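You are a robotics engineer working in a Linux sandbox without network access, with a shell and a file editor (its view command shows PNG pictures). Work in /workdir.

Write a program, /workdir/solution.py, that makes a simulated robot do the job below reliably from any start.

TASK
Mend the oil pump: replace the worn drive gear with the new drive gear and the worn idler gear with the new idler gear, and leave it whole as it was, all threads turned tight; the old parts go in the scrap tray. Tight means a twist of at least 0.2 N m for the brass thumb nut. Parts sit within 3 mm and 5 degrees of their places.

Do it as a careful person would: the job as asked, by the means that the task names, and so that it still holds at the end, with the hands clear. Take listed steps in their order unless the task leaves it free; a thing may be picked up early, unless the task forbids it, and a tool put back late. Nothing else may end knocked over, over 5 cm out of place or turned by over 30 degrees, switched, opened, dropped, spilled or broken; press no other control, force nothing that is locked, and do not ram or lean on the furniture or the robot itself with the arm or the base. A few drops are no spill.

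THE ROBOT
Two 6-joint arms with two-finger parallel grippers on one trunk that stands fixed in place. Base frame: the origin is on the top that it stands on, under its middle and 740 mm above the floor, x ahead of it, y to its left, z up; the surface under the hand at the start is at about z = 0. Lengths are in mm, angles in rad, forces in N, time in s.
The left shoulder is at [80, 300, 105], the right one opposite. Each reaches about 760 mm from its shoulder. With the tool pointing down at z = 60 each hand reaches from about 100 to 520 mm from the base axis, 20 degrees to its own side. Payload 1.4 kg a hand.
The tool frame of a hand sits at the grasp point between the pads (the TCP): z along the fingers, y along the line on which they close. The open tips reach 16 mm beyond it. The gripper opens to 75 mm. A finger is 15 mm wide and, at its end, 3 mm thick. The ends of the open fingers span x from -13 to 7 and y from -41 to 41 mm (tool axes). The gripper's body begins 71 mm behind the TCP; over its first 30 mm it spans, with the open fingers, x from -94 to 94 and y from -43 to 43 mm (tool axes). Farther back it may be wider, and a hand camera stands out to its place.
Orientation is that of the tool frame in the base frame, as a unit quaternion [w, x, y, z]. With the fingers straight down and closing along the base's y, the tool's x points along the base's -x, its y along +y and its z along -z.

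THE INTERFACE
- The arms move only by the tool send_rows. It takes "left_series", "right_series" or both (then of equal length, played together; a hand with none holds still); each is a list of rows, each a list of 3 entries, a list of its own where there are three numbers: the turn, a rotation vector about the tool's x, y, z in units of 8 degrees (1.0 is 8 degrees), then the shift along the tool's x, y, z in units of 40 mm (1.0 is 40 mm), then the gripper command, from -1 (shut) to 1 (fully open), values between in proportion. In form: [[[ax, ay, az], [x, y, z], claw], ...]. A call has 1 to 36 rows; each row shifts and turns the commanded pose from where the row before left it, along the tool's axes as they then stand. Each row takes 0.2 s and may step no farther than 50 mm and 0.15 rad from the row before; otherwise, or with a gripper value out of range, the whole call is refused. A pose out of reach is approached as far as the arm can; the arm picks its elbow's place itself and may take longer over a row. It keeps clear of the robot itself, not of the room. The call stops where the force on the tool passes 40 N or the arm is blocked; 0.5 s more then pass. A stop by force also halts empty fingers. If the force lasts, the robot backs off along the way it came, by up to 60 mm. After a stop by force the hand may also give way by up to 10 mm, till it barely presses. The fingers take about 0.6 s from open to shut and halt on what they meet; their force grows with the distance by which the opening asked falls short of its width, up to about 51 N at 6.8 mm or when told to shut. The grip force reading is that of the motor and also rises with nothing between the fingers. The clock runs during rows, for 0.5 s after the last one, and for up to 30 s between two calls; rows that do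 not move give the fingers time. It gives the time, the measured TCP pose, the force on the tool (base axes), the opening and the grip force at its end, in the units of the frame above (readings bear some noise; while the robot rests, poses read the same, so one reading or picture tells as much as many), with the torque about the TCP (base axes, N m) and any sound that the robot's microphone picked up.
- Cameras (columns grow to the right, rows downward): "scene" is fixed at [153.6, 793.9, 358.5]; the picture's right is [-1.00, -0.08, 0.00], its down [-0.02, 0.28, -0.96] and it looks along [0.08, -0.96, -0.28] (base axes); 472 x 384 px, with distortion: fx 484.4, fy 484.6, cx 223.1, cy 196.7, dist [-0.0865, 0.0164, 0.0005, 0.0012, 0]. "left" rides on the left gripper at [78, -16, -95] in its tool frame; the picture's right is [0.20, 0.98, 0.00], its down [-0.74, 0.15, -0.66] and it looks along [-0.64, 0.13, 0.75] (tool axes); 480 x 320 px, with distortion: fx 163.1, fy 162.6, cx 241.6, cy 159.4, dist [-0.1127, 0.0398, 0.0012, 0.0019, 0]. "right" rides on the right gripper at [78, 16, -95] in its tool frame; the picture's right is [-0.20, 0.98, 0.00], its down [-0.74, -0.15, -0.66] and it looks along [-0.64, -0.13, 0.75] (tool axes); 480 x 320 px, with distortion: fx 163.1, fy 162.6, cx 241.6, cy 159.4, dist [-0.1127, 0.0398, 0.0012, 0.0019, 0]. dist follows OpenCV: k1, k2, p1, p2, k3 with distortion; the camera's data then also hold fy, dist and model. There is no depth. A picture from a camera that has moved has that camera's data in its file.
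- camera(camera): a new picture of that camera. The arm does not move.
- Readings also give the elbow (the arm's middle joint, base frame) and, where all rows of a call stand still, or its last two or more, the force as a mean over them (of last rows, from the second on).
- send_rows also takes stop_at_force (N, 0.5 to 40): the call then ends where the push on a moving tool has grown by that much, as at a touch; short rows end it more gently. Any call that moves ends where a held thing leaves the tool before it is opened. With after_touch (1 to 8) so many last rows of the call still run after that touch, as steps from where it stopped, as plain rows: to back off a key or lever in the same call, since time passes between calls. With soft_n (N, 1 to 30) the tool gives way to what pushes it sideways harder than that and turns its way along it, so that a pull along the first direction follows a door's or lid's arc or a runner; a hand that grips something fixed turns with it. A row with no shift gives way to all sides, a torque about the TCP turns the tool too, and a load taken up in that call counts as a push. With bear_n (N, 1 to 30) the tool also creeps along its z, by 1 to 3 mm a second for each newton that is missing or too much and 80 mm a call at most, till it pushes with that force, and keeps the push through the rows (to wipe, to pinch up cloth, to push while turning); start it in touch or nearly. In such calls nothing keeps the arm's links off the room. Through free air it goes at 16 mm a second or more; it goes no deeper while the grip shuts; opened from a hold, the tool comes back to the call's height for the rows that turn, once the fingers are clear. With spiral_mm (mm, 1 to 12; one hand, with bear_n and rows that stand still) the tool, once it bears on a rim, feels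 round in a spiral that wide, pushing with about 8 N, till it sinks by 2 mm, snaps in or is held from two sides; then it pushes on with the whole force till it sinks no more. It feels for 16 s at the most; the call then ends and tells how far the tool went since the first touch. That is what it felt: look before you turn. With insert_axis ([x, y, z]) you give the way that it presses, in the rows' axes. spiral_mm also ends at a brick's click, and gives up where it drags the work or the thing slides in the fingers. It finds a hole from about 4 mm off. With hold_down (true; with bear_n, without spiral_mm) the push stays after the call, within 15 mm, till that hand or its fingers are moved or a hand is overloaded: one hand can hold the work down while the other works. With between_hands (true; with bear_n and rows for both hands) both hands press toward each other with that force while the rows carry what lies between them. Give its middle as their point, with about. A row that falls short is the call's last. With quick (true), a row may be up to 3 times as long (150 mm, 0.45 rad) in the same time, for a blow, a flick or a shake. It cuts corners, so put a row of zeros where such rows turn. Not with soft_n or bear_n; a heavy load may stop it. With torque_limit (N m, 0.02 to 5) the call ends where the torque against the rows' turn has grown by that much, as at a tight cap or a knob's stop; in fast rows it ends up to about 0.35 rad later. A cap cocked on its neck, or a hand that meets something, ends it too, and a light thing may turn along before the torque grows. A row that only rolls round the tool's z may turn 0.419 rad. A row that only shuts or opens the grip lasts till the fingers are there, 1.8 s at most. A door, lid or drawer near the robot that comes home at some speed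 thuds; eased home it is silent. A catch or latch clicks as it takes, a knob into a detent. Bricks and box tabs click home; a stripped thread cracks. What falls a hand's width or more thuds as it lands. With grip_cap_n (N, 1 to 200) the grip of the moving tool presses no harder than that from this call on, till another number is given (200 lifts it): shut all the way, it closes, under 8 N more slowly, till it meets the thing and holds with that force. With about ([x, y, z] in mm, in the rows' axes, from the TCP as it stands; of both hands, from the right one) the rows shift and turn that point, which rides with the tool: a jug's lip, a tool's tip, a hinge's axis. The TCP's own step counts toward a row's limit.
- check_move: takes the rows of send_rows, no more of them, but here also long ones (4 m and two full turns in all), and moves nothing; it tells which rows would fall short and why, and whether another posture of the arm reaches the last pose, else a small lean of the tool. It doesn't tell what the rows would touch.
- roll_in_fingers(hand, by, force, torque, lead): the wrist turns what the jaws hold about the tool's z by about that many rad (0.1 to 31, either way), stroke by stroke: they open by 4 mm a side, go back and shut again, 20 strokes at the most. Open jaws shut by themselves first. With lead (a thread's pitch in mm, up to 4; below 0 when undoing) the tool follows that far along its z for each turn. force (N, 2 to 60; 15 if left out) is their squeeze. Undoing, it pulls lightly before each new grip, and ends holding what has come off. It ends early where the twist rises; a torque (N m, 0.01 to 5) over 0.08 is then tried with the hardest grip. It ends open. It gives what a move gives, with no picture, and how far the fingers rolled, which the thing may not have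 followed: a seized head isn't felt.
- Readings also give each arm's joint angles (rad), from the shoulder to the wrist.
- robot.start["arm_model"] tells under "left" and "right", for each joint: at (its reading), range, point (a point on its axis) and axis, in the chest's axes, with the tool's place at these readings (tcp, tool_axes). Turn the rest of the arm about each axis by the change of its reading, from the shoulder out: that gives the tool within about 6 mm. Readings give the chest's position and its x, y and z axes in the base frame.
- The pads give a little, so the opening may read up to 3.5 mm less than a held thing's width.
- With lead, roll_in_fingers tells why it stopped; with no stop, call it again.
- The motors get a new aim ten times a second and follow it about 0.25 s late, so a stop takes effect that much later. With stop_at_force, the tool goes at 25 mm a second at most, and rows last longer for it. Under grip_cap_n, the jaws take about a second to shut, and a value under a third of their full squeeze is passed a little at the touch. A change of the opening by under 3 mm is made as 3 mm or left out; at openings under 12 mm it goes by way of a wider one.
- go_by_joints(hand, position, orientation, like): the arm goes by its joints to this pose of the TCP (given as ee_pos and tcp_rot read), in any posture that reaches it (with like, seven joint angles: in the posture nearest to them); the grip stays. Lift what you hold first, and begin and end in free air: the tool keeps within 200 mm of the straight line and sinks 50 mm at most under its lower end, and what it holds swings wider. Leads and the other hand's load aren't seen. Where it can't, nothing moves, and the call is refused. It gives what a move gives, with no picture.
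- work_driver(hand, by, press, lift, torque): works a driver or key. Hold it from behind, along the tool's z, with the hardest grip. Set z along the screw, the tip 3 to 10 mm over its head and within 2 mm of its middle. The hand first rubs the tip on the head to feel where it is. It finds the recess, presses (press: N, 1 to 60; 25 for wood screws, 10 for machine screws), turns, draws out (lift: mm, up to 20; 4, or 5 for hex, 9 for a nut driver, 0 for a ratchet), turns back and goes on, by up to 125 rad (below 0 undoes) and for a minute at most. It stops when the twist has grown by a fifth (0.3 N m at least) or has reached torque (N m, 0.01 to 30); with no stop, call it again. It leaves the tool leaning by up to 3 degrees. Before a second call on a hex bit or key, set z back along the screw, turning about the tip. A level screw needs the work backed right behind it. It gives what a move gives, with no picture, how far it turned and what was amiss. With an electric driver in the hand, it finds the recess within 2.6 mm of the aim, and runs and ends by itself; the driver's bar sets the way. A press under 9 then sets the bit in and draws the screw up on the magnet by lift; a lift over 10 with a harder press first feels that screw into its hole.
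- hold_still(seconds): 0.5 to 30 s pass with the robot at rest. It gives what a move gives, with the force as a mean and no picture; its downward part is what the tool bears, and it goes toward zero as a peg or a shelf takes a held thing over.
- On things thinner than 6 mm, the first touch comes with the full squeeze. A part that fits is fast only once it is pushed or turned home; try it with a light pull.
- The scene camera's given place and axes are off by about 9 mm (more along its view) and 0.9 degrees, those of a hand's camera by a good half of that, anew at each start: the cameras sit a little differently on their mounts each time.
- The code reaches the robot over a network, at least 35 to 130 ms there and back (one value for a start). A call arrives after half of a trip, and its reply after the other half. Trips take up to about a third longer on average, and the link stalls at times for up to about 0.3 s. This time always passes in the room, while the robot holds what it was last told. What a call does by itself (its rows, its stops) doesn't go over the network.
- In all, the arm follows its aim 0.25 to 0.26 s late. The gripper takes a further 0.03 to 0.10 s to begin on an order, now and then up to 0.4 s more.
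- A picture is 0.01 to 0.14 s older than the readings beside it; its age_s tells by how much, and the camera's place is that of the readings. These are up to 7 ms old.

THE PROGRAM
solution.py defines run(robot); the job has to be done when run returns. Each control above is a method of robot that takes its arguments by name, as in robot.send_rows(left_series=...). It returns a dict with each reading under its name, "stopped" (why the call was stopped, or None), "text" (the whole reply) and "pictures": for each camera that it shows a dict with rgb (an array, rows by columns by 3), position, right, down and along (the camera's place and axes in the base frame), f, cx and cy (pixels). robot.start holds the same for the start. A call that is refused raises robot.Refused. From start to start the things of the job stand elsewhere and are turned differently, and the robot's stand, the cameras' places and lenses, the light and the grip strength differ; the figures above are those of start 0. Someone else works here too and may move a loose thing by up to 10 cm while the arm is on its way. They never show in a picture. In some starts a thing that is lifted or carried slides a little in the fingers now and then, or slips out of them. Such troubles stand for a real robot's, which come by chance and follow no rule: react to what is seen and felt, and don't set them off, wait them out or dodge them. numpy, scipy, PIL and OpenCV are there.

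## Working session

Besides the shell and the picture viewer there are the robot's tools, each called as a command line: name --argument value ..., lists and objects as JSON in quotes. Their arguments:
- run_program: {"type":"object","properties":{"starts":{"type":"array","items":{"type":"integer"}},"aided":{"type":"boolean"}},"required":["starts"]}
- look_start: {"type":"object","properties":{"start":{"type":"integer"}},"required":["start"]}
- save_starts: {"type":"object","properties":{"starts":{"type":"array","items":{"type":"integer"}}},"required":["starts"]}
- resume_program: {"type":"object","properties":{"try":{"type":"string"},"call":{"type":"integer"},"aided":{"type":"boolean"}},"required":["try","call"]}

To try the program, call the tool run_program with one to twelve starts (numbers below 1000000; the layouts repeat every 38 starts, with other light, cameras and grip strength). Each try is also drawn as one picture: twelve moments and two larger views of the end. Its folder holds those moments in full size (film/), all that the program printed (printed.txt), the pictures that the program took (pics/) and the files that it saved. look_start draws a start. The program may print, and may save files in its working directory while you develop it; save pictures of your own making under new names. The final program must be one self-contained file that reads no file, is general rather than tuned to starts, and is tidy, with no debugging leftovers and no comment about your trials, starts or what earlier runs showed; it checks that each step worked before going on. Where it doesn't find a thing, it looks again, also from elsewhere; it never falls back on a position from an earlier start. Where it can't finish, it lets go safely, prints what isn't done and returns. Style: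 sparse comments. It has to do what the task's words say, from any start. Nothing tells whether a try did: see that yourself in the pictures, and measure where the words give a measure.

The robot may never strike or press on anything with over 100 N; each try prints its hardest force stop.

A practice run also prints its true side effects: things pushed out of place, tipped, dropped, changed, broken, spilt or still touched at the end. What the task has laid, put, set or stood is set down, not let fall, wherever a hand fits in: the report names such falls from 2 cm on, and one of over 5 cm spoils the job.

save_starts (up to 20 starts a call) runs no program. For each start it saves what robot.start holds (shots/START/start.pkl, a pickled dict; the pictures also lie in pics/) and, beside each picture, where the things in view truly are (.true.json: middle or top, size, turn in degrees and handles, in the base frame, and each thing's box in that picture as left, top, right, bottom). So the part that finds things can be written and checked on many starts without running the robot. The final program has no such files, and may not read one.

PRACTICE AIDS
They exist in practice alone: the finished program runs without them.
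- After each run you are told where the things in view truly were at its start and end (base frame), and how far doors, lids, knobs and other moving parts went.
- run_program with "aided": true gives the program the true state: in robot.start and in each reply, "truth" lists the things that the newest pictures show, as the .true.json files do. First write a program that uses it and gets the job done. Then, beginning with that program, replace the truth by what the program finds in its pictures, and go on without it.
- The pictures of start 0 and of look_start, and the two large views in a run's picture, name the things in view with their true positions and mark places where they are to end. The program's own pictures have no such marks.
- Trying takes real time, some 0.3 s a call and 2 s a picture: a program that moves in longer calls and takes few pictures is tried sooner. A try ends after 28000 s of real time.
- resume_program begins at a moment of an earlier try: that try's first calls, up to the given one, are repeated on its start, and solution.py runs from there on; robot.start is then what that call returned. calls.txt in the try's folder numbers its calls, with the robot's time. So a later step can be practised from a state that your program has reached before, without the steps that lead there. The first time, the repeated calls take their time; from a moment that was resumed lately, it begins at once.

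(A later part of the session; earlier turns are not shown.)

View /workdir/view/scene0.png

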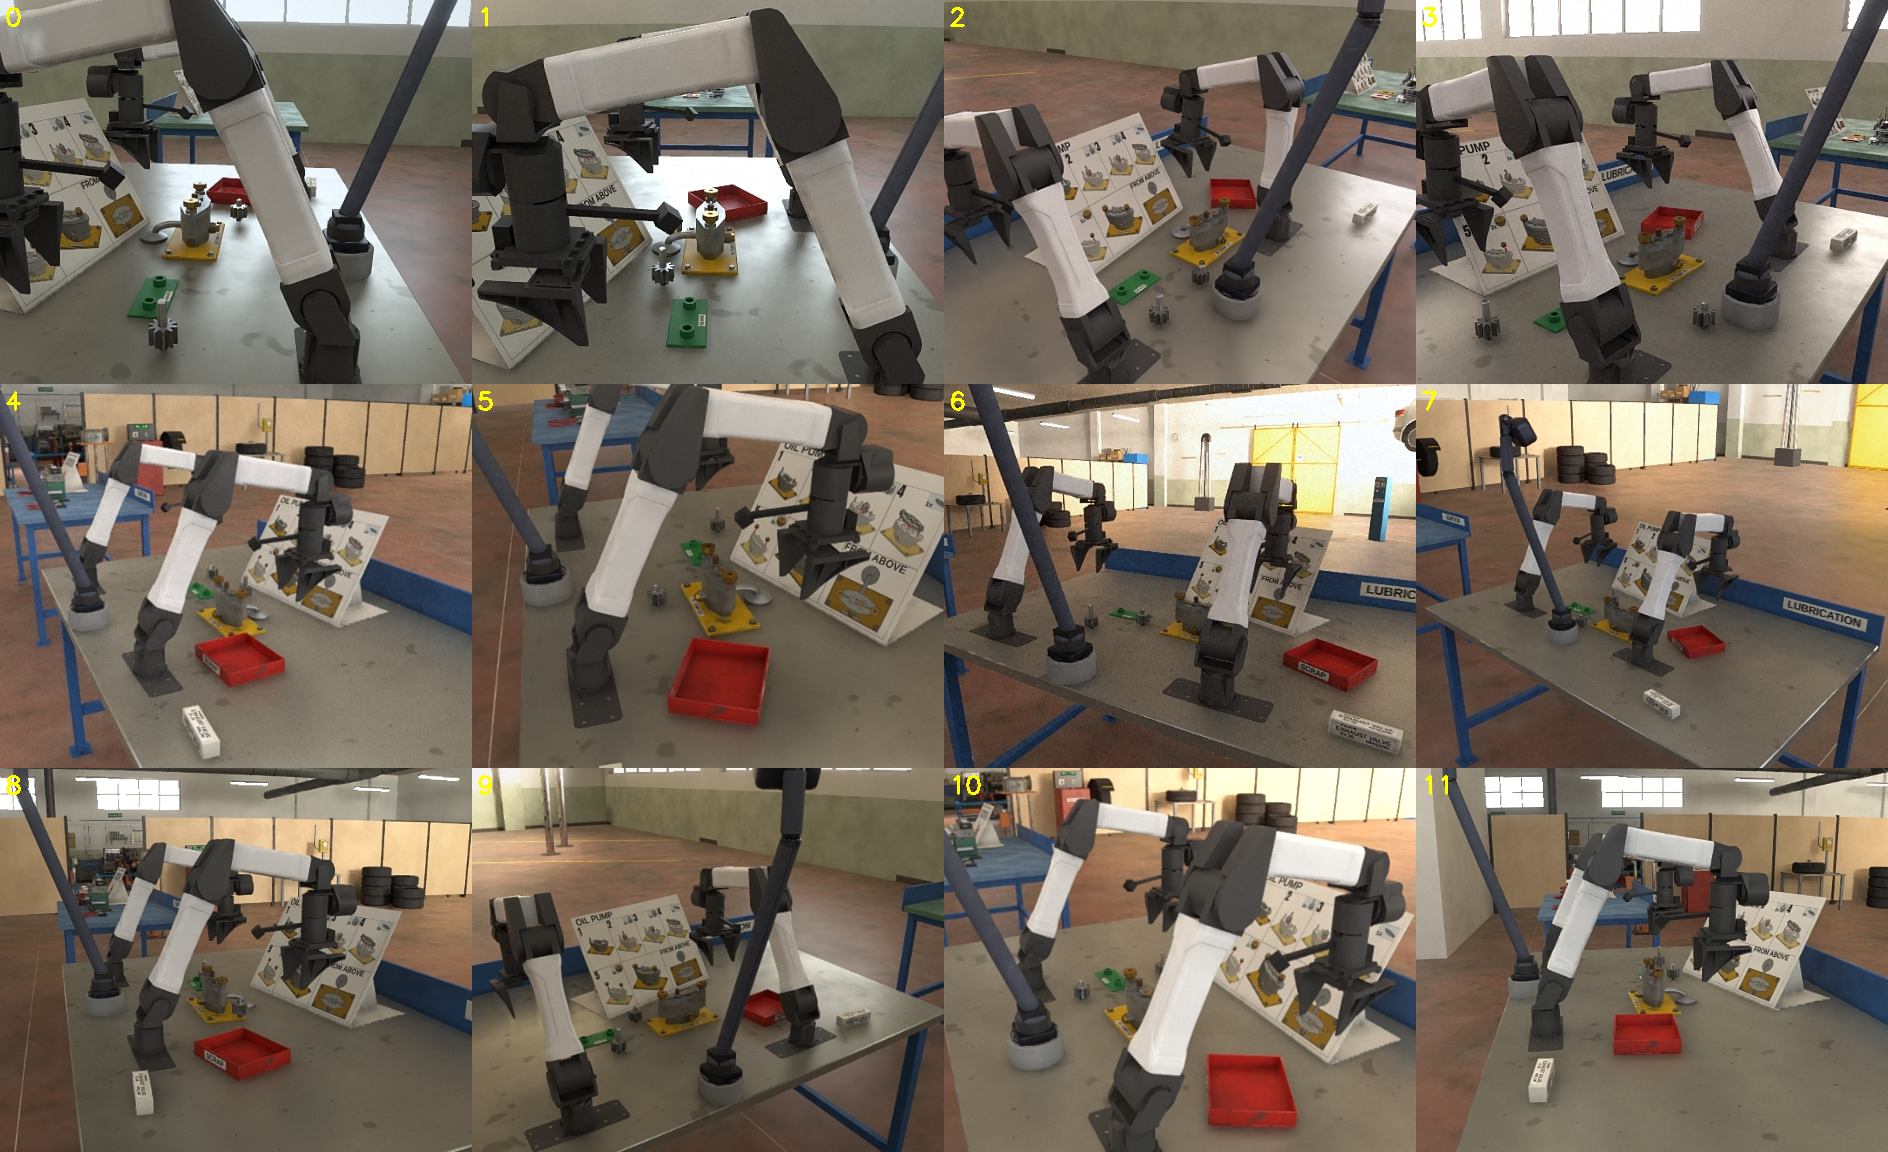

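```bash
cd /workdir; cat shots/1/pics/000_scene.true.json; echo; cat > tools/layouts.py <<'E'
import json,pickle,numpy as np
rows={}
for s in range(38):
    T={}
    for c in ['scene','left','right']:
        for t in json.load(open(f'shots/{s}/pics/000_{c}.true.json'))['things']:
            T.setdefault(t['name'],set()).add((tuple(t.get('centre',t.get('top',[]))),t.get('yaw'),tuple(t.get('size',[]))))
    for k,v in T.items():
        rows.setdefault(k,[]).append((s,sorted(v)))
for k,v in rows.items():
    print(k)
    for s,x in v: print('   ',s,*x)
E
python3 tools/layouts.py
```

```text
{"time_s": 0.0, "things": [{"name": "new drive gear", "centre": [348.0, 29.0, 34.0], "size": [38.0, 36.0, 68.0], "yaw": -93.0, "tilt": 0, "foot_top_z": [0.0, 68.0], "box": [180, 247, 202, 286]}, {"name": "new idler gear", "centre": [347.0, -171.0, 25.0], "size": [38.0, 36.0, 49.0], "yaw": -96.0, "tilt": 0, "foot_top_z": [0.0, 49.0], "box": [194, 223, 210, 234]}, {"name": "pump cover", "centre": [270.0, -100.0, 79.0], "size": [146.0, 54.0, 18.0], "yaw": -90.0, "tilt": 0, "foot_top_z": [69.0, 88.0], "box": [224, 198, 253, 234]}, {"name": "brass thumb nut", "centre": [270.0, -38.0, 95.0], "size": [27.0, 27.0, 16.0], "yaw": -90.0, "tilt": 0, "foot_top_z": [87.0, 103.0], "box": [230, 211, 247, 224]}, {"name": "brass thumb nut", "centre": [270.0, -162.0, 95.0], "size": [27.0, 27.0, 16.0], "yaw": -90.0, "tilt": 0, "foot_top_z": [87.0, 103.0], "box": [232, 188, 246, 199]}, {"name": "worn drive gear", "centre": [270.0, -84.0, 69.0], "size": [38.0, 36.0, 68.0], "yaw": -90.0, "tilt": 0, "foot_top_z": [35.0, 103.0], "box": [235, 204, 242, 212]}, {"name": "scrap tray", "top": [233.0, -331.0, 4.0], "size": [140.0, 120.0], "yaw": -60.0}, {"name": "scrap tray", "centre": [233.0, -331.0, 15.0], "size":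 [150.0, 130.0, 30.0], "yaw": -60.0, "tilt": 0, "foot_top_z": [0.0, 30.0], "box": [216, 184, 295, 223]}, {"name": "leaflet", "centre": [545.0, 32.0, 133.0], "size": [420.0, 193.0, 265.0], "yaw": -109.0, "tilt": 0, "foot_top_z": [0.0, 265.0], "box": [-28, 115, 182, 374]}]}
new drive gear
    0 ((261.0, 268.0, 34.0), -5.0, (38.0, 36.0, 68.0))
    1 ((348.0, 29.0, 34.0), -93.0, (38.0, 36.0, 68.0))
    2 ((85.0, 141.0, 34.0), 33.0, (38.0, 36.0, 68.0))
    3 ((296.0, 327.0, 34.0), 125.0, (38.0, 36.0, 68.0))
    4 ((445.0, -9.0, 34.0), -60.0, (38.0, 36.0, 68.0))
    5 ((436.0, 199.0, 34.0), -85.0, (38.0, 36.0, 68.0))
    6 ((214.0, 126.0, 34.0), -66.0, (38.0, 36.0, 68.0))
    7 ((324.0, 87.0, 34.0), 92.0, (38.0, 36.0, 68.0))
    8 ((318.0, 149.0, 39.0), 36.0, (38.0, 36.0, 68.0))
    9 ((262.0, 120.0, 34.0), -112.0, (38.0, 36.0, 68.0))
    10 ((370.0, 206.0, 34.0), 101.0, (38.0, 36.0, 68.0))
    11 ((411.0, 233.0, 34.0), -154.0, (38.0, 36.0, 68.0))
    12 ((125.0, 30.0, 19.0), 7.0, (38.0, 36.0, 68.0))
    13 ((383.0, 80.0, 34.0), 116.0, (38.0, 36.0, 68.0))
    15 ((265.0, 327.0, 34.0), -155.0, (38.0, 36.0, 68.0))
    16 ((231.0, -183.0, 34.0), 75.0, (38.0, 36.0, 68.0))
    17 ((3.0, 90.0, 34.0), -14.0, (38.0, 36.0, 68.0))
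    18 ((357.0, 137.0, 34.0), 42.0, (38.0, 36.0, 68.0))
    19 ((315.0, 219.0, 34.0), 169.0, (38.0, 36.0, 68.0))
    20 ((327.0, -13.0, 34.0), -94.0, (38.0, 36.0, 68.0))
    21 ((248.0, 349.0, 34.0), -2.0, (38.0, 36.0, 68.0))
    22 ((284.0, 41.0, 34.0), -95.0, (38.0, 36.0, 68.0))
    23 ((267.0, 282.0, 34.0), 121.0, (38.0, 36.0, 68.0))
    24 ((337.0, 228.0, 34.0), 15.0, (38.0, 36.0, 68.0))
    25 ((492.0, 118.0, 34.0), -80.0, (38.0, 36.0, 68.0))
    26 ((314.0, -76.0, 34.0), 87.0, (38.0, 36.0, 68.0))
    27 ((296.0, -45.0, 18.0), 175.0, (38.0, 36.0, 68.0))
    28 ((253.0, 264.0, 34.0), -112.0, (38.0, 36.0, 68.0))
    29 ((326.0, 13.0, 34.0), -105.0, (38.0, 36.0, 68.0))
    30 ((310.0, 248.0, 34.0), 1.0, (38.0, 36.0, 68.0))
    31 ((397.0, 35.0, 34.0), -36.0, (38.0, 36.0, 68.0))
    32 ((158.0, 193.0, 34.0), 39.0, (38.0, 36.0, 68.0))
    33 ((301.0, 92.0, 34.0), -43.0, (38.0, 36.0, 68.0))
    34 ((388.0, 155.0, 34.0), 160.0, (38.0, 36.0, 68.0))
    35 ((401.0, 237.0, 34.0), 155.0, (38.0, 36.0, 68.0))
    36 ((330.0, 86.0, 34.0), -150.0, (38.0, 36.0, 68.0))
    37 ((368.0, 163.0, 18.0), -66.0, (38.0, 36.0, 68.0))
new idler gear
    0 ((192.0, -234.0, 25.0), -59.0, (38.0, 36.0, 49.0))
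    1 ((347.0, -171.0, 25.0), -96.0, (38.0, 36.0, 49.0))
    2 ((96.0, -9.0, 25.0), 140.0, (38.0, 36.0, 49.0))
    3 ((44.0, 84.0, 25.0), 158.0, (38.0, 36.0, 49.0))
    4 ((435.0, 191.0, 25.0), -113.0, (38.0, 36.0, 49.0))
    5 ((208.0, -112.0, 25.0), 48.0, (38.0, 36.0, 49.0))
    6 ((303.0, 17.0, 25.0), 162.0, (38.0, 36.0, 49.0))
    7 ((97.0, 18.0, 25.0), 107.0, (38.0, 36.0, 49.0))
    8 ((305.0, -190.0, 33.0), -163.0, (38.0, 36.0, 49.0))
    9 ((387.0, 12.0, 25.0), -4.0, (38.0, 36.0, 49.0))
    10 ((149.0, 178.0, 25.0), -138.0, (38.0, 36.0, 49.0))
    11 ((420.0, 66.0, 25.0), -89.0, (38.0, 36.0, 49.0))
    12 ((112.0, -80.0, 25.0), -165.0, (38.0, 36.0, 49.0))
    13 ((230.0, 274.0, 25.0), -100.0, (38.0, 36.0, 49.0))
    14 ((325.0, 70.0, 25.0), 60.0, (38.0, 36.0, 49.0))
    15 ((98.0, 101.0, 25.0), -66.0, (38.0, 36.0, 49.0))
    17 ((84.0, 72.0, 25.0), -159.0, (38.0, 36.0, 49.0))
    18 ((138.0, 143.0, 25.0), -23.0, (38.0, 36.0, 49.0))
    19 ((180.0, 62.0, 25.0), 165.0, (38.0, 36.0, 49.0))
    20 ((126.0, 68.0, 25.0), 101.0, (38.0, 36.0, 49.0))
    21 ((113.0, 29.0, 25.0), -53.0, (38.0, 36.0, 49.0))
    22 ((421.0, 219.0, 25.0), -129.0, (38.0, 36.0, 49.0))
    23 ((181.0, -211.0, 25.0), 18.0, (38.0, 36.0, 49.0))
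    24 ((96.0, 54.0, 25.0), -130.0, (38.0, 36.0, 49.0))
    25 ((407.0, 197.0, 25.0), -127.0, (38.0, 36.0, 49.0))
    26 ((301.0, 241.0, 25.0), 110.0, (38.0, 36.0, 49.0))
    28 ((213.0, 7.0, 25.0), 55.0, (38.0, 36.0, 49.0))
    29 ((124.0, -33.0, 25.0), 140.0, (38.0, 36.0, 49.0))
    30 ((228.0, 222.0, 25.0), 102.0, (38.0, 36.0, 49.0))
    31 ((333.0, 168.0, 25.0), -119.0, (38.0, 36.0, 49.0))
    32 ((94.0, 11.0, 25.0), -41.0, (38.0, 36.0, 49.0))
    33 ((308.0, 406.0, 25.0), 12.0, (38.0, 36.0, 49.0))
    34 ((236.0, 84.0, 25.0), -91.0, (38.0, 36.0, 49.0))
    35 ((356.0, 9.0, 25.0), -98.0, (38.0, 36.0, 49.0))
    36 ((433.0, 229.0, 25.0), -177.0, (38.0, 36.0, 49.0))
    37 ((193.0, 118.0, 25.0), -93.0, (38.0, 36.0, 49.0))
pump cover
    0 ((270.0, -100.0, 79.0), -90.0, (146.0, 54.0, 18.0))
    1 ((270.0, -100.0, 79.0), -90.0, (146.0, 54.0, 18.0))
    2 ((170.0, -150.0, 79.0), -90.0, (146.0, 54.0, 18.0))
    3 ((220.0, -50.0, 79.0), -90.0, (146.0, 54.0, 18.0))
    4 ((320.0, -150.0, 79.0), -90.0, (146.0, 54.0, 18.0))
    5 ((320.0, -150.0, 79.0), -90.0, (146.0, 54.0, 18.0))
    6 ((320.0, -150.0, 79.0), -90.0, (146.0, 54.0, 18.0))
    7 ((170.0, -100.0, 79.0), -90.0, (146.0, 54.0, 18.0))
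    8 ((270.0, -100.0, 79.0), -90.0, (146.0, 54.0, 18.0))
    9 ((320.0, -100.0, 79.0), -90.0, (146.0, 54.0, 18.0))
    10 ((220.0, 0.0, 79.0), -90.0, (146.0, 54.0, 18.0))
    11 ((320.0, -150.0, 79.0), -90.0, (146.0, 54.0, 18.0))
    12 ((170.0, -100.0, 79.0), -90.0, (146.0, 54.0, 18.0))
    13 ((270.0, -100.0, 79.0), -90.0, (146.0, 54.0, 18.0))
    14 ((220.0, 0.0, 79.0), -90.0, (146.0, 54.0, 18.0))
    15 ((220.0, -50.0, 79.0), -90.0, (146.0, 54.0, 18.0))
    16 ((320.0, -150.0, 79.0), -90.0, (146.0, 54.0, 18.0))
    17 ((170.0, -100.0, 79.0), -90.0, (146.0, 54.0, 18.0))
    18 ((220.0, -50.0, 79.0), -90.0, (146.0, 54.0, 18.0))
    19 ((220.0, -50.0, 79.0), -90.0, (146.0, 54.0, 18.0))
    20 ((270.0, -150.0, 79.0), -90.0, (146.0, 54.0, 18.0))
    21 ((220.0, 0.0, 79.0), -90.0, (146.0, 54.0, 18.0))
    22 ((320.0, -100.0, 79.0), -90.0, (146.0, 54.0, 18.0))
    23 ((270.0, -100.0, 79.0), -90.0, (146.0, 54.0, 18.0))
    24 ((220.0, -50.0, 79.0), -90.0, (146.0, 54.0, 18.0))
    25 ((270.0, -100.0, 79.0), -90.0, (146.0, 54.0, 18.0))
    26 ((220.0, -150.0, 79.0), -90.0, (146.0, 54.0, 18.0))
    27 ((220.0, 50.0, 79.0), -90.0, (146.0, 54.0, 18.0))
    28 ((120.0, -100.0, 79.0), -90.0, (146.0, 54.0, 18.0))
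    29 ((220.0, 50.0, 79.0), -90.0, (146.0, 54.0, 18.0))
    30 ((270.0, -100.0, 79.0), -90.0, (146.0, 54.0, 18.0))
    31 ((220.0, 50.0, 79.0), -90.0, (146.0, 54.0, 18.0))
    32 ((220.0, 0.0, 79.0), -90.0, (146.0, 54.0, 18.0))
    33 ((170.0, 50.0, 79.0), -90.0, (146.0, 54.0, 18.0))
    34 ((220.0, -50.0, 79.0), -90.0, (146.0, 54.0, 18.0))
    35 ((270.0, -100.0, 79.0), -90.0, (146.0, 54.0, 18.0))
    36 ((220.0, -50.0, 79.0), -90.0, (146.0, 54.0, 18.0))
    37 ((270.0, -100.0, 79.0), -90.0, (146.0, 54.0, 18.0))
brass thumb nut
    0 ((270.0, -162.0, 95.0), -90.0, (27.0, 27.0, 16.0)) ((270.0, -38.0, 95.0), -90.0, (27.0, 27.0, 16.0))
    1 ((270.0, -162.0, 95.0), -90.0, (27.0, 27.0, 16.0)) ((270.0, -38.0, 95.0), -90.0, (27.0, 27.0, 16.0))
    2 ((170.0, -212.0, 95.0), -90.0, (27.0, 27.0, 16.0)) ((170.0, -88.0, 95.0), -90.0, (27.0, 27.0, 16.0))
    3 ((220.0, -112.0, 95.0), -90.0, (27.0, 27.0, 16.0)) ((220.0, 12.0, 95.0), -90.0, (27.0, 27.0, 16.0))
    4 ((320.0, -212.0, 95.0), -90.0, (27.0, 27.0, 16.0)) ((320.0, -88.0, 95.0), -90.0, (27.0, 27.0, 16.0))
    5 ((320.0, -212.0, 95.0), -90.0, (27.0, 27.0, 16.0)) ((320.0, -88.0, 95.0), -90.0, (27.0, 27.0, 16.0))
    6 ((320.0, -212.0, 95.0), -90.0, (27.0, 27.0, 16.0)) ((320.0, -88.0, 95.0), -90.0, (27.0, 27.0, 16.0))
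    7 ((170.0, -162.0, 95.0), -90.0, (27.0, 27.0, 16.0)) ((170.0, -38.0, 95.0), -90.0, (27.0, 27.0, 16.0))
    8 ((270.0, -162.0, 95.0), -90.0, (27.0, 27.0, 16.0)) ((270.0, -38.0, 95.0), -90.0, (27.0, 27.0, 16.0))
    9 ((320.0, -162.0, 95.0), -90.0, (27.0, 27.0, 16.0)) ((320.0, -38.0, 95.0), -90.0, (27.0, 27.0, 16.0))
    10 ((220.0, -62.0, 95.0), -90.0, (27.0, 27.0, 16.0)) ((220.0, 62.0, 95.0), -90.0, (27.0, 27.0, 16.0))
    11 ((320.0, -212.0, 95.0), -90.0, (27.0, 27.0, 16.0)) ((320.0, -88.0, 95.0), -90.0, (27.0, 27.0, 16.0))
    12 ((170.0, -162.0, 95.0), -90.0, (27.0, 27.0, 16.0)) ((170.0, -38.0, 95.0), -90.0, (27.0, 27.0, 16.0))
    13 ((270.0, -162.0, 95.0), -90.0, (27.0, 27.0, 16.0)) ((270.0, -38.0, 95.0), -90.0, (27.0, 27.0, 16.0))
    14 ((220.0, -62.0, 95.0), -90.0, (27.0, 27.0, 16.0)) ((220.0, 62.0, 95.0), -90.0, (27.0, 27.0, 16.0))
    15 ((220.0, -112.0, 95.0), -90.0, (27.0, 27.0, 16.0)) ((220.0, 12.0, 95.0), -90.0, (27.0, 27.0, 16.0))
    16 ((320.0, -212.0, 95.0), -90.0, (27.0, 27.0, 16.0))
    17 ((170.0, -162.0, 95.0), -90.0, (27.0, 27.0, 16.0)) ((170.0, -38.0, 95.0), -90.0, (27.0, 27.0, 16.0))
    18 ((220.0, -112.0, 95.0), -90.0, (27.0, 27.0, 16.0)) ((220.0, 12.0, 95.0), -90.0, (27.0, 27.0, 16.0))
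    19 ((220.0, -112.0, 95.0), -90.0, (27.0, 27.0, 16.0)) ((220.0, 12.0, 95.0), -90.0, (27.0, 27.0, 16.0))
    20 ((270.0, -212.0, 95.0), -90.0, (27.0, 27.0, 16.0)) ((270.0, -88.0, 95.0), -90.0, (27.0, 27.0, 16.0))
    21 ((220.0, -62.0, 95.0), -90.0, (27.0, 27.0, 16.0)) ((220.0, 62.0, 95.0), -90.0, (27.0, 27.0, 16.0))
    22 ((320.0, -162.0, 95.0), -90.0, (27.0, 27.0, 16.0)) ((320.0, -38.0, 95.0), -90.0, (27.0, 27.0, 16.0))
    23 ((270.0, -162.0, 95.0), -90.0, (27.0, 27.0, 16.0)) ((270.0, -38.0, 95.0), -90.0, (27.0, 27.0, 16.0))
    24 ((220.0, -112.0, 95.0), -90.0, (27.0, 27.0, 16.0)) ((220.0, 12.0, 95.0), -90.0, (27.0, 27.0, 16.0))
    25 ((270.0, -162.0, 95.0), -90.0, (27.0, 27.0, 16.0)) ((270.0, -38.0, 95.0), -90.0, (27.0, 27.0, 16.0))
    26 ((220.0, -212.0, 95.0), -90.0, (27.0, 27.0, 16.0)) ((220.0, -88.0, 95.0), -90.0, (27.0, 27.0, 16.0))
    27 ((220.0, -12.0, 95.0), -90.0, (27.0, 27.0, 16.0)) ((220.0, 112.0, 95.0), -90.0, (27.0, 27.0, 16.0))
    28 ((120.0, -162.0, 95.0), -90.0, (27.0, 27.0, 16.0)) ((120.0, -38.0, 95.0), -90.0, (27.0, 27.0, 16.0))
    29 ((220.0, -12.0, 95.0), -90.0, (27.0, 27.0, 16.0)) ((220.0, 112.0, 95.0), -90.0, (27.0, 27.0, 16.0))
    30 ((270.0, -162.0, 95.0), -90.0, (27.0, 27.0, 16.0)) ((270.0, -38.0, 95.0), -90.0, (27.0, 27.0, 16.0))
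    31 ((220.0, -12.0, 95.0), -90.0, (27.0, 27.0, 16.0)) ((220.0, 112.0, 95.0), -90.0, (27.0, 27.0, 16.0))
    32 ((220.0, -62.0, 95.0), -90.0, (27.0, 27.0, 16.0)) ((220.0, 62.0, 95.0), -90.0, (27.0, 27.0, 16.0))
    33 ((170.0, -12.0, 95.0), -90.0, (27.0, 27.0, 16.0)) ((170.0, 112.0, 95.0), -90.0, (27.0, 27.0, 16.0))
    34 ((220.0, -112.0, 95.0), -90.0, (27.0, 27.0, 16.0)) ((220.0, 12.0, 95.0), -90.0, (27.0, 27.0, 16.0))
    35 ((270.0, -162.0, 95.0), -90.0, (27.0, 27.0, 16.0)) ((270.0, -38.0, 95.0), -90.0, (27.0, 27.0, 16.0))
    36 ((220.0, -112.0, 95.0), -90.0, (27.0, 27.0, 16.0)) ((220.0, 12.0, 95.0), -90.0, (27.0, 27.0, 16.0))
    37 ((270.0, -38.0, 95.0), -90.0, (27.0, 27.0, 16.0))
worn drive gear
    0 ((270.0, -84.0, 69.0), -90.0, (38.0, 36.0, 68.0))
    1 ((270.0, -84.0, 69.0), -90.0, (38.0, 36.0, 68.0))
    2 ((170.0, -134.0, 69.0), -90.0, (38.0, 36.0, 68.0))
    3 ((220.0, -34.0, 69.0), -90.0, (38.0, 36.0, 68.0))
    4 ((320.0, -134.0, 69.0), -90.0, (38.0, 36.0, 68.0))
    5 ((320.0, -134.0, 69.0), -90.0, (38.0, 36.0, 68.0))
    6 ((320.0, -134.0, 69.0), -90.0, (38.0, 36.0, 68.0))
    8 ((270.0, -84.0, 69.0), -90.0, (38.0, 36.0, 68.0))
    9 ((320.0, -84.0, 69.0), -90.0, (38.0, 36.0, 68.0))
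    10 ((220.0, 16.0, 69.0), -90.0, (38.0, 36.0, 68.0))
    11 ((320.0, -134.0, 69.0), -90.0, (38.0, 36.0, 68.0))
    12 ((170.0, -84.0, 69.0), -90.0, (38.0, 36.0, 68.0))
    13 ((270.0, -84.0, 69.0), -90.0, (38.0, 36.0, 68.0))
    14 ((220.0, 16.0, 69.0), -90.0, (38.0, 36.0, 68.0))
    15 ((220.0, -34.0, 69.0), -90.0, (38.0, 36.0, 68.0))
    16 ((320.0, -134.0, 69.0), -90.0, (38.0, 36.0, 68.0))
    17 ((170.0, -84.0, 69.0), -90.0, (38.0, 36.0, 68.0))
    18 ((220.0, -34.0, 69.0), -90.0, (38.0, 36.0, 68.0))
    19 ((220.0, -34.0, 69.0), -90.0, (38.0, 36.0, 68.0))
    20 ((270.0, -134.0, 69.0), -90.0, (38.0, 36.0, 68.0))
    21 ((220.0, 16.0, 69.0), -90.0, (38.0, 36.0, 68.0))
    22 ((320.0, -84.0, 69.0), -90.0, (38.0, 36.0, 68.0))
    23 ((270.0, -84.0, 69.0), -90.0, (38.0, 36.0, 68.0))
    24 ((220.0, -34.0, 69.0), -90.0, (38.0, 36.0, 68.0))
    25 ((270.0, -84.0, 69.0), -90.0, (38.0, 36.0, 68.0))
    26 ((220.0, -134.0, 69.0), -90.0, (38.0, 36.0, 68.0))
    27 ((220.0, 66.0, 69.0), -90.0, (38.0, 36.0, 68.0))
    28 ((120.0, -84.0, 69.0), -90.0, (38.0, 36.0, 68.0))
    29 ((220.0, 66.0, 69.0), -90.0, (38.0, 36.0, 68.0))
    30 ((270.0, -84.0, 69.0), -90.0, (38.0, 36.0, 68.0))
    31 ((220.0, 66.0, 69.0), -90.0, (38.0, 36.0, 68.0))
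    32 ((220.0, 16.0, 69.0), -90.0, (38.0, 36.0, 68.0))
    33 ((170.0, 66.0, 69.0), -90.0, (38.0, 36.0, 68.0))
    34 ((220.0, -34.0, 69.0), -90.0, (38.0, 36.0, 68.0))
    35 ((270.0, -84.0, 69.0), -90.0, (38.0, 36.0, 68.0))
    36 ((220.0, -34.0, 69.0), -90.0, (38.0, 36.0, 68.0))
    37 ((270.0, -84.0, 69.0), -90.0, (38.0, 36.0, 68.0))
scrap tray
    0 ((203.0, -424.0, 15.0), -101.0, (150.0, 130.0, 30.0))
    1 ((233.0, -331.0, 4.0), -60.0, (140.0, 120.0)) ((233.0, -331.0, 15.0), -60.0, (150.0, 130.0, 30.0))
    2 ((272.0, -419.0, 4.0), -53.0, (140.0, 120.0)) ((272.0, -419.0, 15.0), -53.0, (150.0, 130.0, 30.0))
    3 ((356.0, -298.0, 4.0), -72.0, (140.0, 120.0)) ((356.0, -298.0, 15.0), -72.0, (150.0, 130.0, 30.0))
    4 ((236.0, -354.0, 4.0), -88.0, (140.0, 120.0)) ((236.0, -354.0, 15.0), -88.0, (150.0, 130.0, 30.0))
    5 ((252.0, -371.0, 4.0), -120.0, (140.0, 120.0)) ((252.0, -371.0, 15.0), -120.0, (150.0, 130.0, 30.0))
    6 ((286.0, -469.0, 4.0), -113.0, (140.0, 120.0)) ((286.0, -469.0, 15.0), -113.0, (150.0, 130.0, 30.0))
    7 ((255.0, -353.0, 4.0), -115.0, (140.0, 120.0)) ((255.0, -353.0, 15.0), -115.0, (150.0, 130.0, 30.0))
    8 ((227.0, -405.0, 4.0), -73.0, (140.0, 120.0)) ((227.0, -405.0, 15.0), -73.0, (150.0, 130.0, 30.0))
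    9 ((243.0, -336.0, 4.0), -83.0, (140.0, 120.0)) ((243.0, -336.0, 15.0), -83.0, (150.0, 130.0, 30.0))
    10 ((274.0, -277.0, 4.0), -121.0, (140.0, 120.0)) ((274.0, -277.0, 15.0), -121.0, (150.0, 130.0, 30.0))
    11 ((263.0, -376.0, 4.0), -97.0, (140.0, 120.0)) ((263.0, -376.0, 15.0), -97.0, (150.0, 130.0, 30.0))
    12 ((228.0, -403.0, 4.0), -69.0, (140.0, 120.0)) ((228.0, -403.0, 15.0), -69.0, (150.0, 130.0, 30.0))
    13 ((245.0, -361.0, 4.0), -73.0, (140.0, 120.0)) ((245.0, -361.0, 15.0), -73.0, (150.0, 130.0, 30.0))
    14 ((240.0, -258.0, 15.0), -78.0, (150.0, 130.0, 30.0))
    15 ((299.0, -317.0, 4.0), -71.0, (140.0, 120.0)) ((299.0, -317.0, 15.0), -71.0, (150.0, 130.0, 30.0))
    16 ((275.0, -388.0, 4.0), -115.0, (140.0, 120.0)) ((275.0, -388.0, 15.0), -115.0, (150.0, 130.0, 30.0))
    17 ((238.0, -338.0, 4.0), -60.0, (140.0, 120.0)) ((238.0, -338.0, 15.0), -60.0, (150.0, 130.0, 30.0))
    18 ((244.0, -373.0, 4.0), -112.0, (140.0, 120.0)) ((244.0, -373.0, 15.0), -112.0, (150.0, 130.0, 30.0))
    19 ((239.0, -243.0, 15.0), 14.0, (150.0, 130.0, 30.0))
    20 ((300.0, -428.0, 4.0), -88.0, (140.0, 120.0)) ((300.0, -428.0, 15.0), -88.0, (150.0, 130.0, 30.0))
    21 ((217.0, -215.0, 4.0), -59.0, (140.0, 120.0)) ((217.0, -215.0, 15.0), -59.0, (150.0, 130.0, 30.0))
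    22 ((339.0, -421.0, 4.0), -80.0, (140.0, 120.0)) ((339.0, -421.0, 15.0), -80.0, (150.0, 130.0, 30.0))
    23 ((319.0, -327.0, 4.0), -92.0, (140.0, 120.0)) ((319.0, -327.0, 15.0), -92.0, (150.0, 130.0, 30.0))
    24 ((267.0, -345.0, 15.0), -127.0, (150.0, 130.0, 30.0))
    25 ((229.0, -412.0, 4.0), -121.0, (140.0, 120.0)) ((229.0, -412.0, 15.0), -121.0, (150.0, 130.0, 30.0))
    26 ((367.0, -460.0, 4.0), -107.0, (140.0, 120.0)) ((367.0, -460.0, 15.0), -107.0, (150.0, 130.0, 30.0))
    27 ((357.0, -265.0, 4.0), -61.0, (140.0, 120.0)) ((357.0, -265.0, 15.0), -61.0, (150.0, 130.0, 30.0))
    28 ((211.0, -373.0, 4.0), -88.0, (140.0, 120.0)) ((211.0, -373.0, 15.0), -88.0, (150.0, 130.0, 30.0))
    29 ((281.0, -210.0, 4.0), -92.0, (140.0, 120.0)) ((281.0, -210.0, 15.0), -92.0, (150.0, 130.0, 30.0))
    30 ((238.0, -315.0, 15.0), -85.0, (150.0, 130.0, 30.0))
    31 ((356.0, -233.0, 4.0), -86.0, (140.0, 120.0)) ((356.0, -233.0, 15.0), -86.0, (150.0, 130.0, 30.0))
    32 ((241.0, -330.0, 4.0), -105.0, (140.0, 120.0)) ((241.0, -330.0, 15.0), -105.0, (150.0, 130.0, 30.0))
    33 ((287.0, -156.0, 15.0), -113.0, (150.0, 130.0, 30.0))
    34 ((366.0, -271.0, 4.0), -99.0, (140.0, 120.0)) ((366.0, -271.0, 15.0), -99.0, (150.0, 130.0, 30.0))
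    35 ((269.0, -348.0, 4.0), -61.0, (140.0, 120.0)) ((269.0, -348.0, 15.0), -61.0, (150.0, 130.0, 30.0))
    36 ((221.0, -382.0, 4.0), -104.0, (140.0, 120.0)) ((221.0, -382.0, 15.0), -104.0, (150.0, 130.0, 30.0))
    37 ((261.0, -400.0, 4.0), -50.0, (140.0, 120.0)) ((261.0, -400.0, 15.0), -50.0, (150.0, 130.0, 30.0))
leaflet
    0 ((521.0, -12.0, 133.0), -102.0, (420.0, 193.0, 265.0))
    1 ((545.0, 32.0, 133.0), -109.0, (420.0, 193.0, 265.0))
    2 ((408.0, -43.0, 133.0), -84.0, (420.0, 193.0, 265.0))
    3 ((513.0, 37.0, 133.0), -90.0, (420.0, 193.0, 265.0))
    4 ((616.0, -80.0, 133.0), -84.0, (420.0, 193.0, 265.0))
    5 ((572.0, -133.0, 133.0), -70.0, (420.0, 193.0, 265.0))
    6 ((587.0, -204.0, 133.0), -111.0, (420.0, 193.0, 265.0))
    7 ((518.0, 8.0, 133.0), -98.0, (420.0, 193.0, 265.0))
    8 ((574.0, -116.0, 133.0), -78.0, (420.0, 193.0, 265.0))
    9 ((578.0, -108.0, 133.0), -76.0, (420.0, 193.0, 265.0))
    10 ((558.0, -73.0, 133.0), -92.0, (420.0, 193.0, 265.0))
    11 ((624.0, -23.0, 133.0), -72.0, (420.0, 193.0, 265.0))
    12 ((411.0, -69.0, 133.0), -87.0, (420.0, 193.0, 265.0))
    13 ((557.0, -110.0, 133.0), -100.0, (420.0, 193.0, 265.0))
    14 ((543.0, 87.0, 133.0), -86.0, (420.0, 193.0, 265.0))
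    15 ((513.0, 24.0, 133.0), -96.0, (420.0, 193.0, 265.0))
    16 ((576.0, -206.0, 133.0), -98.0, (420.0, 193.0, 265.0))
    17 ((530.0, -186.0, 133.0), -86.0, (420.0, 193.0, 265.0))
    18 ((545.0, -166.0, 133.0), -76.0, (420.0, 193.0, 265.0))
    19 ((547.0, 3.0, 133.0), -95.0, (420.0, 193.0, 265.0))
    20 ((603.0, -182.0, 133.0), -95.0, (420.0, 193.0, 265.0))
    21 ((545.0, 118.0, 133.0), -79.0, (420.0, 193.0, 265.0))
    22 ((625.0, -159.0, 133.0), -94.0, (420.0, 193.0, 265.0))
    23 ((534.0, -71.0, 133.0), -81.0, (420.0, 193.0, 265.0))
    24 ((587.0, -47.0, 133.0), -90.0, (420.0, 193.0, 265.0))
    25 ((594.0, -200.0, 133.0), -87.0, (420.0, 193.0, 265.0))
    26 ((488.0, -107.0, 133.0), -103.0, (420.0, 193.0, 265.0))
    27 ((494.0, 146.0, 133.0), -83.0, (420.0, 193.0, 265.0))
    28 ((418.0, -66.0, 133.0), -83.0, (420.0, 193.0, 265.0))
    29 ((529.0, 171.0, 133.0), -73.0, (420.0, 193.0, 265.0))
    30 ((514.0, -1.0, 133.0), -94.0, (420.0, 193.0, 265.0))
    31 ((591.0, 23.0, 133.0), -89.0, (420.0, 193.0, 265.0))
    32 ((527.0, -113.0, 133.0), -78.0, (420.0, 193.0, 265.0))
    33 ((536.0, -13.0, 133.0), -87.0, (420.0, 193.0, 265.0))
    34 ((588.0, 23.0, 133.0), -91.0, (420.0, 193.0, 265.0))
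    35 ((634.0, -25.0, 133.0), -87.0, (420.0, 193.0, 265.0))
    36 ((450.0, -173.0, 133.0), -91.0, (420.0, 193.0, 265.0))
    37 ((626.0, -39.0, 133.0), -89.0, (420.0, 193.0, 265.0))
exhaust valve box
    4 ((60.0, -550.0, 14.0), -96.0, (105.0, 28.0, 28.0))
    5 ((60.0, -550.0, 14.0), -96.0, (105.0, 28.0, 28.0))
    6 ((60.0, -550.0, 14.0), -96.0, (105.0, 28.0, 28.0))
    9 ((60.0, -500.0, 14.0), -96.0, (105.0, 28.0, 28.0))
    11 ((60.0, -550.0, 14.0), -96.0, (105.0, 28.0, 28.0))
    16 ((60.0, -550.0, 14.0), -96.0, (105.0, 28.0, 28.0))
    22 ((60.0, -500.0, 14.0), -96.0, (105.0, 28.0, 28.0))
    26 ((-40.0, -550.0, 14.0), -96.0, (105.0, 28.0, 28.0))
    36 ((-40.0, -450.0, 14.0), -96.0, (105.0, 28.0, 28.0))
```

```bash
cd /workdir; python3 - <<'E'
import json
for s in range(38):
    for c in ['scene']:
        for t in json.load(open(f'shots/{s}/pics/000_{c}.true.json'))['things']:
            if t.get('tilt',0)!=0 or ('gear' in t['name'] and 'new' in t['name'] and t['foot_top_z'][0]!=0): print(s,t)
names=set()
for s in range(38):
    for c in ['scene','left','right']:
        for t in json.load(open(f'shots/{s}/pics/000_{c}.true.json'))['things']:
            names.add((t['name'],tuple(t.keys())))
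for n in sorted(names): print(n)
import pickle
for s in range(38):
    d=pickle.load(open(f'shots/{s}/start.pkl','rb'))
    p=d['pictures']
    print(s,p['scene']['position'],p['scene']['f'],p['scene']['rgb'].shape,p['left']['f'],p['left']['rgb'].shape,p['left']['dist'],p['left']['model'],p['left']['position'],p['right']['position'],d['left_ee_pos'],d['right_ee_pos'])
E
```

```text
8 {'name': 'new drive gear', 'centre': [318.0, 149.0, 39.0], 'size': [38.0, 36.0, 68.0], 'yaw': 36.0, 'tilt': 0, 'foot_top_z': [5.0, 73.0], 'box': [199, 193, 206, 213]}
8 {'name': 'new idler gear', 'centre': [305.0, -190.0, 33.0], 'size': [38.0, 36.0, 49.0], 'yaw': -163.0, 'tilt': 0, 'foot_top_z': [8.0, 57.0], 'box': [232, 229, 248, 249]}
12 {'name': 'new drive gear', 'centre': [125.0, 30.0, 19.0], 'size': [38.0, 36.0, 68.0], 'yaw': 7.0, 'tilt': 90, 'foot_top_z': [-6.0, 43.0], 'box': [240, 294, 263, 318]}
27 {'name': 'new drive gear', 'centre': [296.0, -45.0, 18.0], 'size': [38.0, 36.0, 68.0], 'yaw': 175.0, 'tilt': 90, 'foot_top_z': [-5.0, 42.0]}
37 {'name': 'new drive gear', 'centre': [368.0, 163.0, 18.0], 'size': [38.0, 36.0, 68.0], 'yaw': -66.0, 'tilt': 90, 'foot_top_z': [-8.0, 44.0], 'box': [147, 172, 166, 190]}
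('brass thumb nut', ('name', 'centre', 'size', 'yaw', 'tilt', 'foot_top_z'))
('brass thumb nut', ('name', 'centre', 'size', 'yaw', 'tilt', 'foot_top_z', 'box'))
('exhaust valve box', ('name', 'centre', 'size', 'yaw', 'tilt', 'foot_top_z'))
('exhaust valve box', ('name', 'centre', 'size', 'yaw', 'tilt', 'foot_top_z', 'box'))
('leaflet', ('name', 'centre', 'size', 'yaw', 'tilt', 'foot_top_z', 'box'))
('new drive gear', ('name', 'centre', 'size', 'yaw', 'tilt', 'foot_top_z'))
('new drive gear', ('name', 'centre', 'size', 'yaw', 'tilt', 'foot_top_z', 'box'))
('new idler gear', ('name', 'centre', 'size', 'yaw', 'tilt', 'foot_top_z'))
('new idler gear', ('name', 'centre', 'size', 'yaw', 'tilt', 'foot_top_z', 'box'))
('pump cover', ('name', 'centre', 'size', 'yaw', 'tilt', 'foot_top_z'))
('pump cover', ('name', 'centre', 'size', 'yaw', 'tilt', 'foot_top_z', 'box'))
('scrap tray', ('name', 'centre', 'size', 'yaw', 'tilt', 'foot_top_z'))
('scrap tray', ('name', 'centre', 'size', 'yaw', 'tilt', 'foot_top_z', 'box'))
('scrap tray', ('name', 'top', 'size', 'yaw'))
('worn drive gear', ('name', 'centre', 'size', 'yaw', 'tilt', 'foot_top_z'))
('worn drive gear', ('name', 'centre', 'size', 'yaw', 'tilt', 'foot_top_z', 'box'))
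0 [153.6 793.9 358.5] 484.4 (384, 472, 3) 163.1 (320, 480, 3) [-0.1127  0.0398  0.0012  0.0019  0.    ] radial [322.5 277.  211. ] [ 323.3 -278.3  218. ] [400.6, 291.7, 115.4] [401.0, -293.0, 122.2]
1 [256.2 758.3 421.7] 488.0 (384, 472, 3) 163.1 (320, 480, 3) [-0.1127  0.0398  0.0012  0.0019  0.    ] radial [322.1 277.7 211.6] [ 320.9 -276.6  216.5] [399.9, 292.5, 115.6] [400.8, -291.6, 123.0]
2 [-336.1  631.1  578.8] 434.1 (384, 472, 3) 163.1 (320, 480, 3) [-0.1127  0.0398  0.0012  0.0019  0.    ] radial [323.4 277.  208.5] [ 229.  -280.5  221.2] [400.4, 291.5, 114.5] [307.2, -294.4, 125.4]
3 [-292.6  719.1  434.2] 488.0 (384, 472, 3) 163.1 (320, 480, 3) [-0.1127  0.0398  0.0012  0.0019  0.    ] radial [321.1 277.1 212. ] [ 322.6 -276.8  218.5] [398.7, 290.8, 116.1] [399.2, -291.2, 122.4]
4 [ -192.7 -1151.6   487.2] 488.0 (384, 472, 3) 163.1 (320, 480, 3) [-0.1127  0.0398  0.0012  0.0019  0.    ] radial [322.2 277.2 210.7] [ 322.6 -277.5  218. ] [400.5, 291.6, 115.3] [399.2, -292.0, 122.1]
5 [  68.4 -904.4  494.1] 486.0 (384, 472, 3) 163.1 (320, 480, 3) [-0.1127  0.0398  0.0012  0.0019  0.    ] radial [321.9 277.1 210.3] [ 323.3 -278.1  217.9] [399.3, 291.7, 114.8] [400.9, -293.4, 122.4]
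6 [-539.1 -532.4  396.2] 384.8 (384, 472, 3) 163.1 (320, 480, 3) [-0.1127  0.0398  0.0012  0.0019  0.    ] radial [321.1 276.9 211.3] [ 323.1 -276.8  218.6] [398.6, 291.5, 115.1] [400.6, -291.7, 122.7]
7 [ -917.3 -1170.8   713.2] 488.0 (384, 472, 3) 163.1 (320, 480, 3) [-0.1127  0.0398  0.0012  0.0019  0.    ] radial [321.3 277.4 210. ] [ 323.  -277.6  218.2] [399.6, 292.4, 114.4] [400.0, -292.7, 122.0]
8 [ -111.5 -1263.7   408.4] 488.0 (384, 472, 3) 163.1 (320, 480, 3) [-0.1127  0.0398  0.0012  0.0019  0.    ] radial [321.  276.6 211.1] [ 322.5 -277.3  218.6] [399.0, 291.9, 115.1] [399.3, -292.5, 122.1]
9 [-708.1  533.3  643.1] 488.0 (384, 472, 3) 163.1 (320, 480, 3) [-0.1127  0.0398  0.0012  0.0019  0.    ] radial [320.9 276.8 207.5] [ 323.5 -277.3  218.4] [399.0, 291.2, 111.5] [400.7, -291.9, 122.6]
10 [-142.  -754.4  483. ] 475.6 (384, 472, 3) 163.1 (320, 480, 3) [-0.1127  0.0398  0.0012  0.0019  0.    ] radial [322.3 276.4 211.4] [ 322.5 -278.3  218.8] [400.3, 291.6, 115.5] [400.2, -292.8, 122.4]
11 [  106.5 -1308.1   381.9] 488.0 (384, 472, 3) 163.1 (320, 480, 3) [-0.1127  0.0398  0.0012  0.0019  0.    ] radial [322.4 277.  211.8] [ 323.2 -278.   218.5] [400.2, 291.7, 116.2] [400.9, -292.3, 122.7]
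12 [-248.3  686.9  378.4] 420.1 (384, 472, 3) 163.1 (320, 480, 3) [-0.1127  0.0398  0.0012  0.0019  0.    ] radial [321.4 277.5 216. ] [ 229.4 -278.3  221.3] [399.2, 292.9, 120.2] [307.7, -293.3, 125.9]
13 [-383.7 -607.6  474.7] 488.0 (384, 472, 3) 163.1 (320, 480, 3) [-0.1127  0.0398  0.0012  0.0019  0.    ] radial [321.2 278.1 211.6] [ 322.7 -276.9  218.3] [399.2, 292.5, 115.7] [399.5, -292.2, 122.0]
14 [-341.9  585.8  341. ] 421.9 (384, 472, 3) 163.1 (320, 480, 3) [-0.1127  0.0398  0.0012  0.0019  0.    ] radial [321.6 277.6 211.5] [ 322.5 -277.5  218.6] [400.2, 292.2, 115.9] [399.6, -292.8, 122.1]
15 [-380.3 1044.6  464.4] 488.0 (384, 472, 3) 163.1 (320, 480, 3) [-0.1127  0.0398  0.0012  0.0019  0.    ] radial [321.8 276.8 213.2] [ 321.8 -277.1  224.9] [400.2, 291.2, 117.0] [398.6, -292.3, 128.5]
16 [ -441.2 -1084.8   480.1] 488.0 (384, 472, 3) 163.1 (320, 480, 3) [-0.1127  0.0398  0.0012  0.0019  0.    ] radial [321.7 276.3 211.3] [ 323.3 -277.4  218.3] [400.2, 291.7, 115.5] [401.0, -292.3, 122.5]
17 [-366.   669.3  484.2] 402.8 (384, 472, 3) 163.1 (320, 480, 3) [-0.1127  0.0398  0.0012  0.0019  0.    ] radial [321.  277.9 210.8] [ 324.6 -278.2  216.7] [399.2, 292.6, 115.3] [400.3, -293.1, 122.7]
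18 [-668.1  599.6  670.5] 488.0 (384, 472, 3) 163.1 (320, 480, 3) [-0.1127  0.0398  0.0012  0.0019  0.    ] radial [321.8 277.3 215.4] [ 322.6 -277.3  222.7] [400.3, 292.2, 120.0] [399.1, -292.2, 126.0]
19 [-497.7  865.2  489. ] 488.0 (384, 472, 3) 163.1 (320, 480, 3) [-0.1127  0.0398  0.0012  0.0019  0.    ] radial [320.7 277.6 210.9] [ 322.7 -278.1  217.9] [398.4, 292.9, 114.7] [399.9, -293.0, 121.9]
20 [-286.3  540.2  444.3] 433.6 (384, 472, 3) 163.1 (320, 480, 3) [-0.1127  0.0398  0.0012  0.0019  0.    ] radial [319.9 276.7 212.8] [ 323.3 -277.1  218.7] [397.7, 291.5, 116.6] [400.9, -292.0, 123.0]
21 [-418.   512.4  443.2] 400.6 (384, 472, 3) 163.1 (320, 480, 3) [-0.1127  0.0398  0.0012  0.0019  0.    ] radial [321.6 276.8 216.5] [ 323.6 -277.2  224.2] [399.4, 291.2, 120.8] [397.5, -291.8, 126.1]
22 [ -31.6 -922.   392.1] 488.0 (384, 472, 3) 163.1 (320, 480, 3) [-0.1127  0.0398  0.0012  0.0019  0.    ] radial [320.9 277.1 204.3] [ 322.4 -277.   218.5] [398.5, 292.4, 108.2] [399.0, -291.6, 122.0]
23 [ 152.6 -875.1  439.2] 475.3 (384, 472, 3) 163.1 (320, 480, 3) [-0.1127  0.0398  0.0012  0.0019  0.    ] radial [321.2 277.3 210.6] [ 323.9 -276.9  218.1] [399.1, 291.8, 114.8] [400.8, -292.0, 122.1]
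24 [-298.8  609.2  338.6] 420.9 (384, 472, 3) 163.1 (320, 480, 3) [-0.1127  0.0398  0.0012  0.0019  0.    ] radial [320.9 277.1 217.2] [ 320.5 -277.4  223.9] [399.5, 292.0, 121.4] [397.0, -292.2, 127.0]
25 [ -153.8 -1194.7   630.9] 488.0 (384, 472, 3) 163.1 (320, 480, 3) [-0.1127  0.0398  0.0012  0.0019  0.    ] radial [322.2 277.3 207. ] [ 323.2 -279.3  218.3] [400.6, 291.7, 111.5] [401.0, -293.0, 122.5]
26 [-443.8  912.4  647.1] 488.0 (384, 472, 3) 163.1 (320, 480, 3) [-0.1127  0.0398  0.0012  0.0019  0.    ] radial [320.7 277.2 214.4] [ 230.4 -277.5  220.9] [398.9, 292.2, 118.6] [307.8, -292.3, 125.1]
27 [ -477.3 -1039.7   398.6] 488.0 (384, 472, 3) 163.1 (320, 480, 3) [-0.1127  0.0398  0.0012  0.0019  0.    ] radial [311.  205.2 238.2] [ 323.4 -277.   217.9] [388.1, 218.3, 141.8] [400.8, -292.0, 121.9]
28 [-329.6  624.   512.1] 401.3 (384, 472, 3) 163.1 (320, 480, 3) [-0.1127  0.0398  0.0012  0.0019  0.    ] radial [321.8 276.2 214. ] [ 229.4 -278.1  221.1] [400.4, 290.7, 118.9] [307.2, -293.1, 125.4]
29 [ 257.6 -785.7  355.4] 458.9 (384, 472, 3) 163.1 (320, 480, 3) [-0.1127  0.0398  0.0012  0.0019  0.    ] radial [230.1 277.8 218.9] [ 320.9 -277.5  224.6] [308.2, 291.6, 123.5] [396.9, -292.5, 127.6]
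30 [-403.5  946.2  451.6] 488.0 (384, 472, 3) 163.1 (320, 480, 3) [-0.1127  0.0398  0.0012  0.0019  0.    ] radial [321.6 276.8 211.4] [ 323.6 -278.2  218.3] [400.0, 291.7, 115.9] [401.5, -292.7, 122.8]
31 [ 119.8 -831.6  339.3] 488.0 (384, 472, 3) 163.1 (320, 480, 3) [-0.1127  0.0398  0.0012  0.0019  0.    ] radial [322.2 277.7 210.8] [ 322.8 -277.   218.8] [400.2, 292.3, 114.9] [400.0, -291.8, 122.9]
32 [-341.9  536.1  530. ] 409.8 (384, 472, 3) 163.1 (320, 480, 3) [-0.1127  0.0398  0.0012  0.0019  0.    ] radial [321.3 277.2 212.1] [ 321.8 -277.5  219.2] [399.2, 292.9, 116.2] [398.8, -292.1, 123.0]
33 [-644.3  886.2  554.5] 488.0 (384, 472, 3) 163.1 (320, 480, 3) [-0.1127  0.0398  0.0012  0.0019  0.    ] radial [321.  276.5 211.5] [ 322.8 -277.2  218.3] [399.2, 291.2, 115.6] [399.8, -292.6, 122.3]
34 [-373.9 -636.2  331.1] 485.1 (384, 472, 3) 163.1 (320, 480, 3) [-0.1127  0.0398  0.0012  0.0019  0.    ] radial [322.  278.2 210.8] [ 323.8 -277.7  217.9] [400.2, 292.3, 114.7] [400.9, -292.8, 121.7]
35 [  -26.5 -1188.    554.6] 488.0 (384, 472, 3) 163.1 (320, 480, 3) [-0.1127  0.0398  0.0012  0.0019  0.    ] radial [320.4 277.3 211.9] [ 322.3 -277.1  219. ] [398.0, 292.1, 115.5] [399.1, -292.2, 122.4]
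36 [-232.9  635.5  408.2] 404.3 (384, 472, 3) 163.1 (320, 480, 3) [-0.1127  0.0398  0.0012  0.0019  0.    ] radial [321.8 277.5 212.6] [ 230.6 -278.3  220.2] [400.2, 292.3, 117.0] [307.6, -293.2, 124.0]
37 [-291.3 -691.7  545.1] 454.2 (384, 472, 3) 163.1 (320, 480, 3) [-0.1127  0.0398  0.0012  0.0019  0.    ] radial [320.5 278.  211.3] [ 323.3 -277.5  218.2] [398.0, 292.6, 115.1] [400.2, -291.8, 122.3]
```

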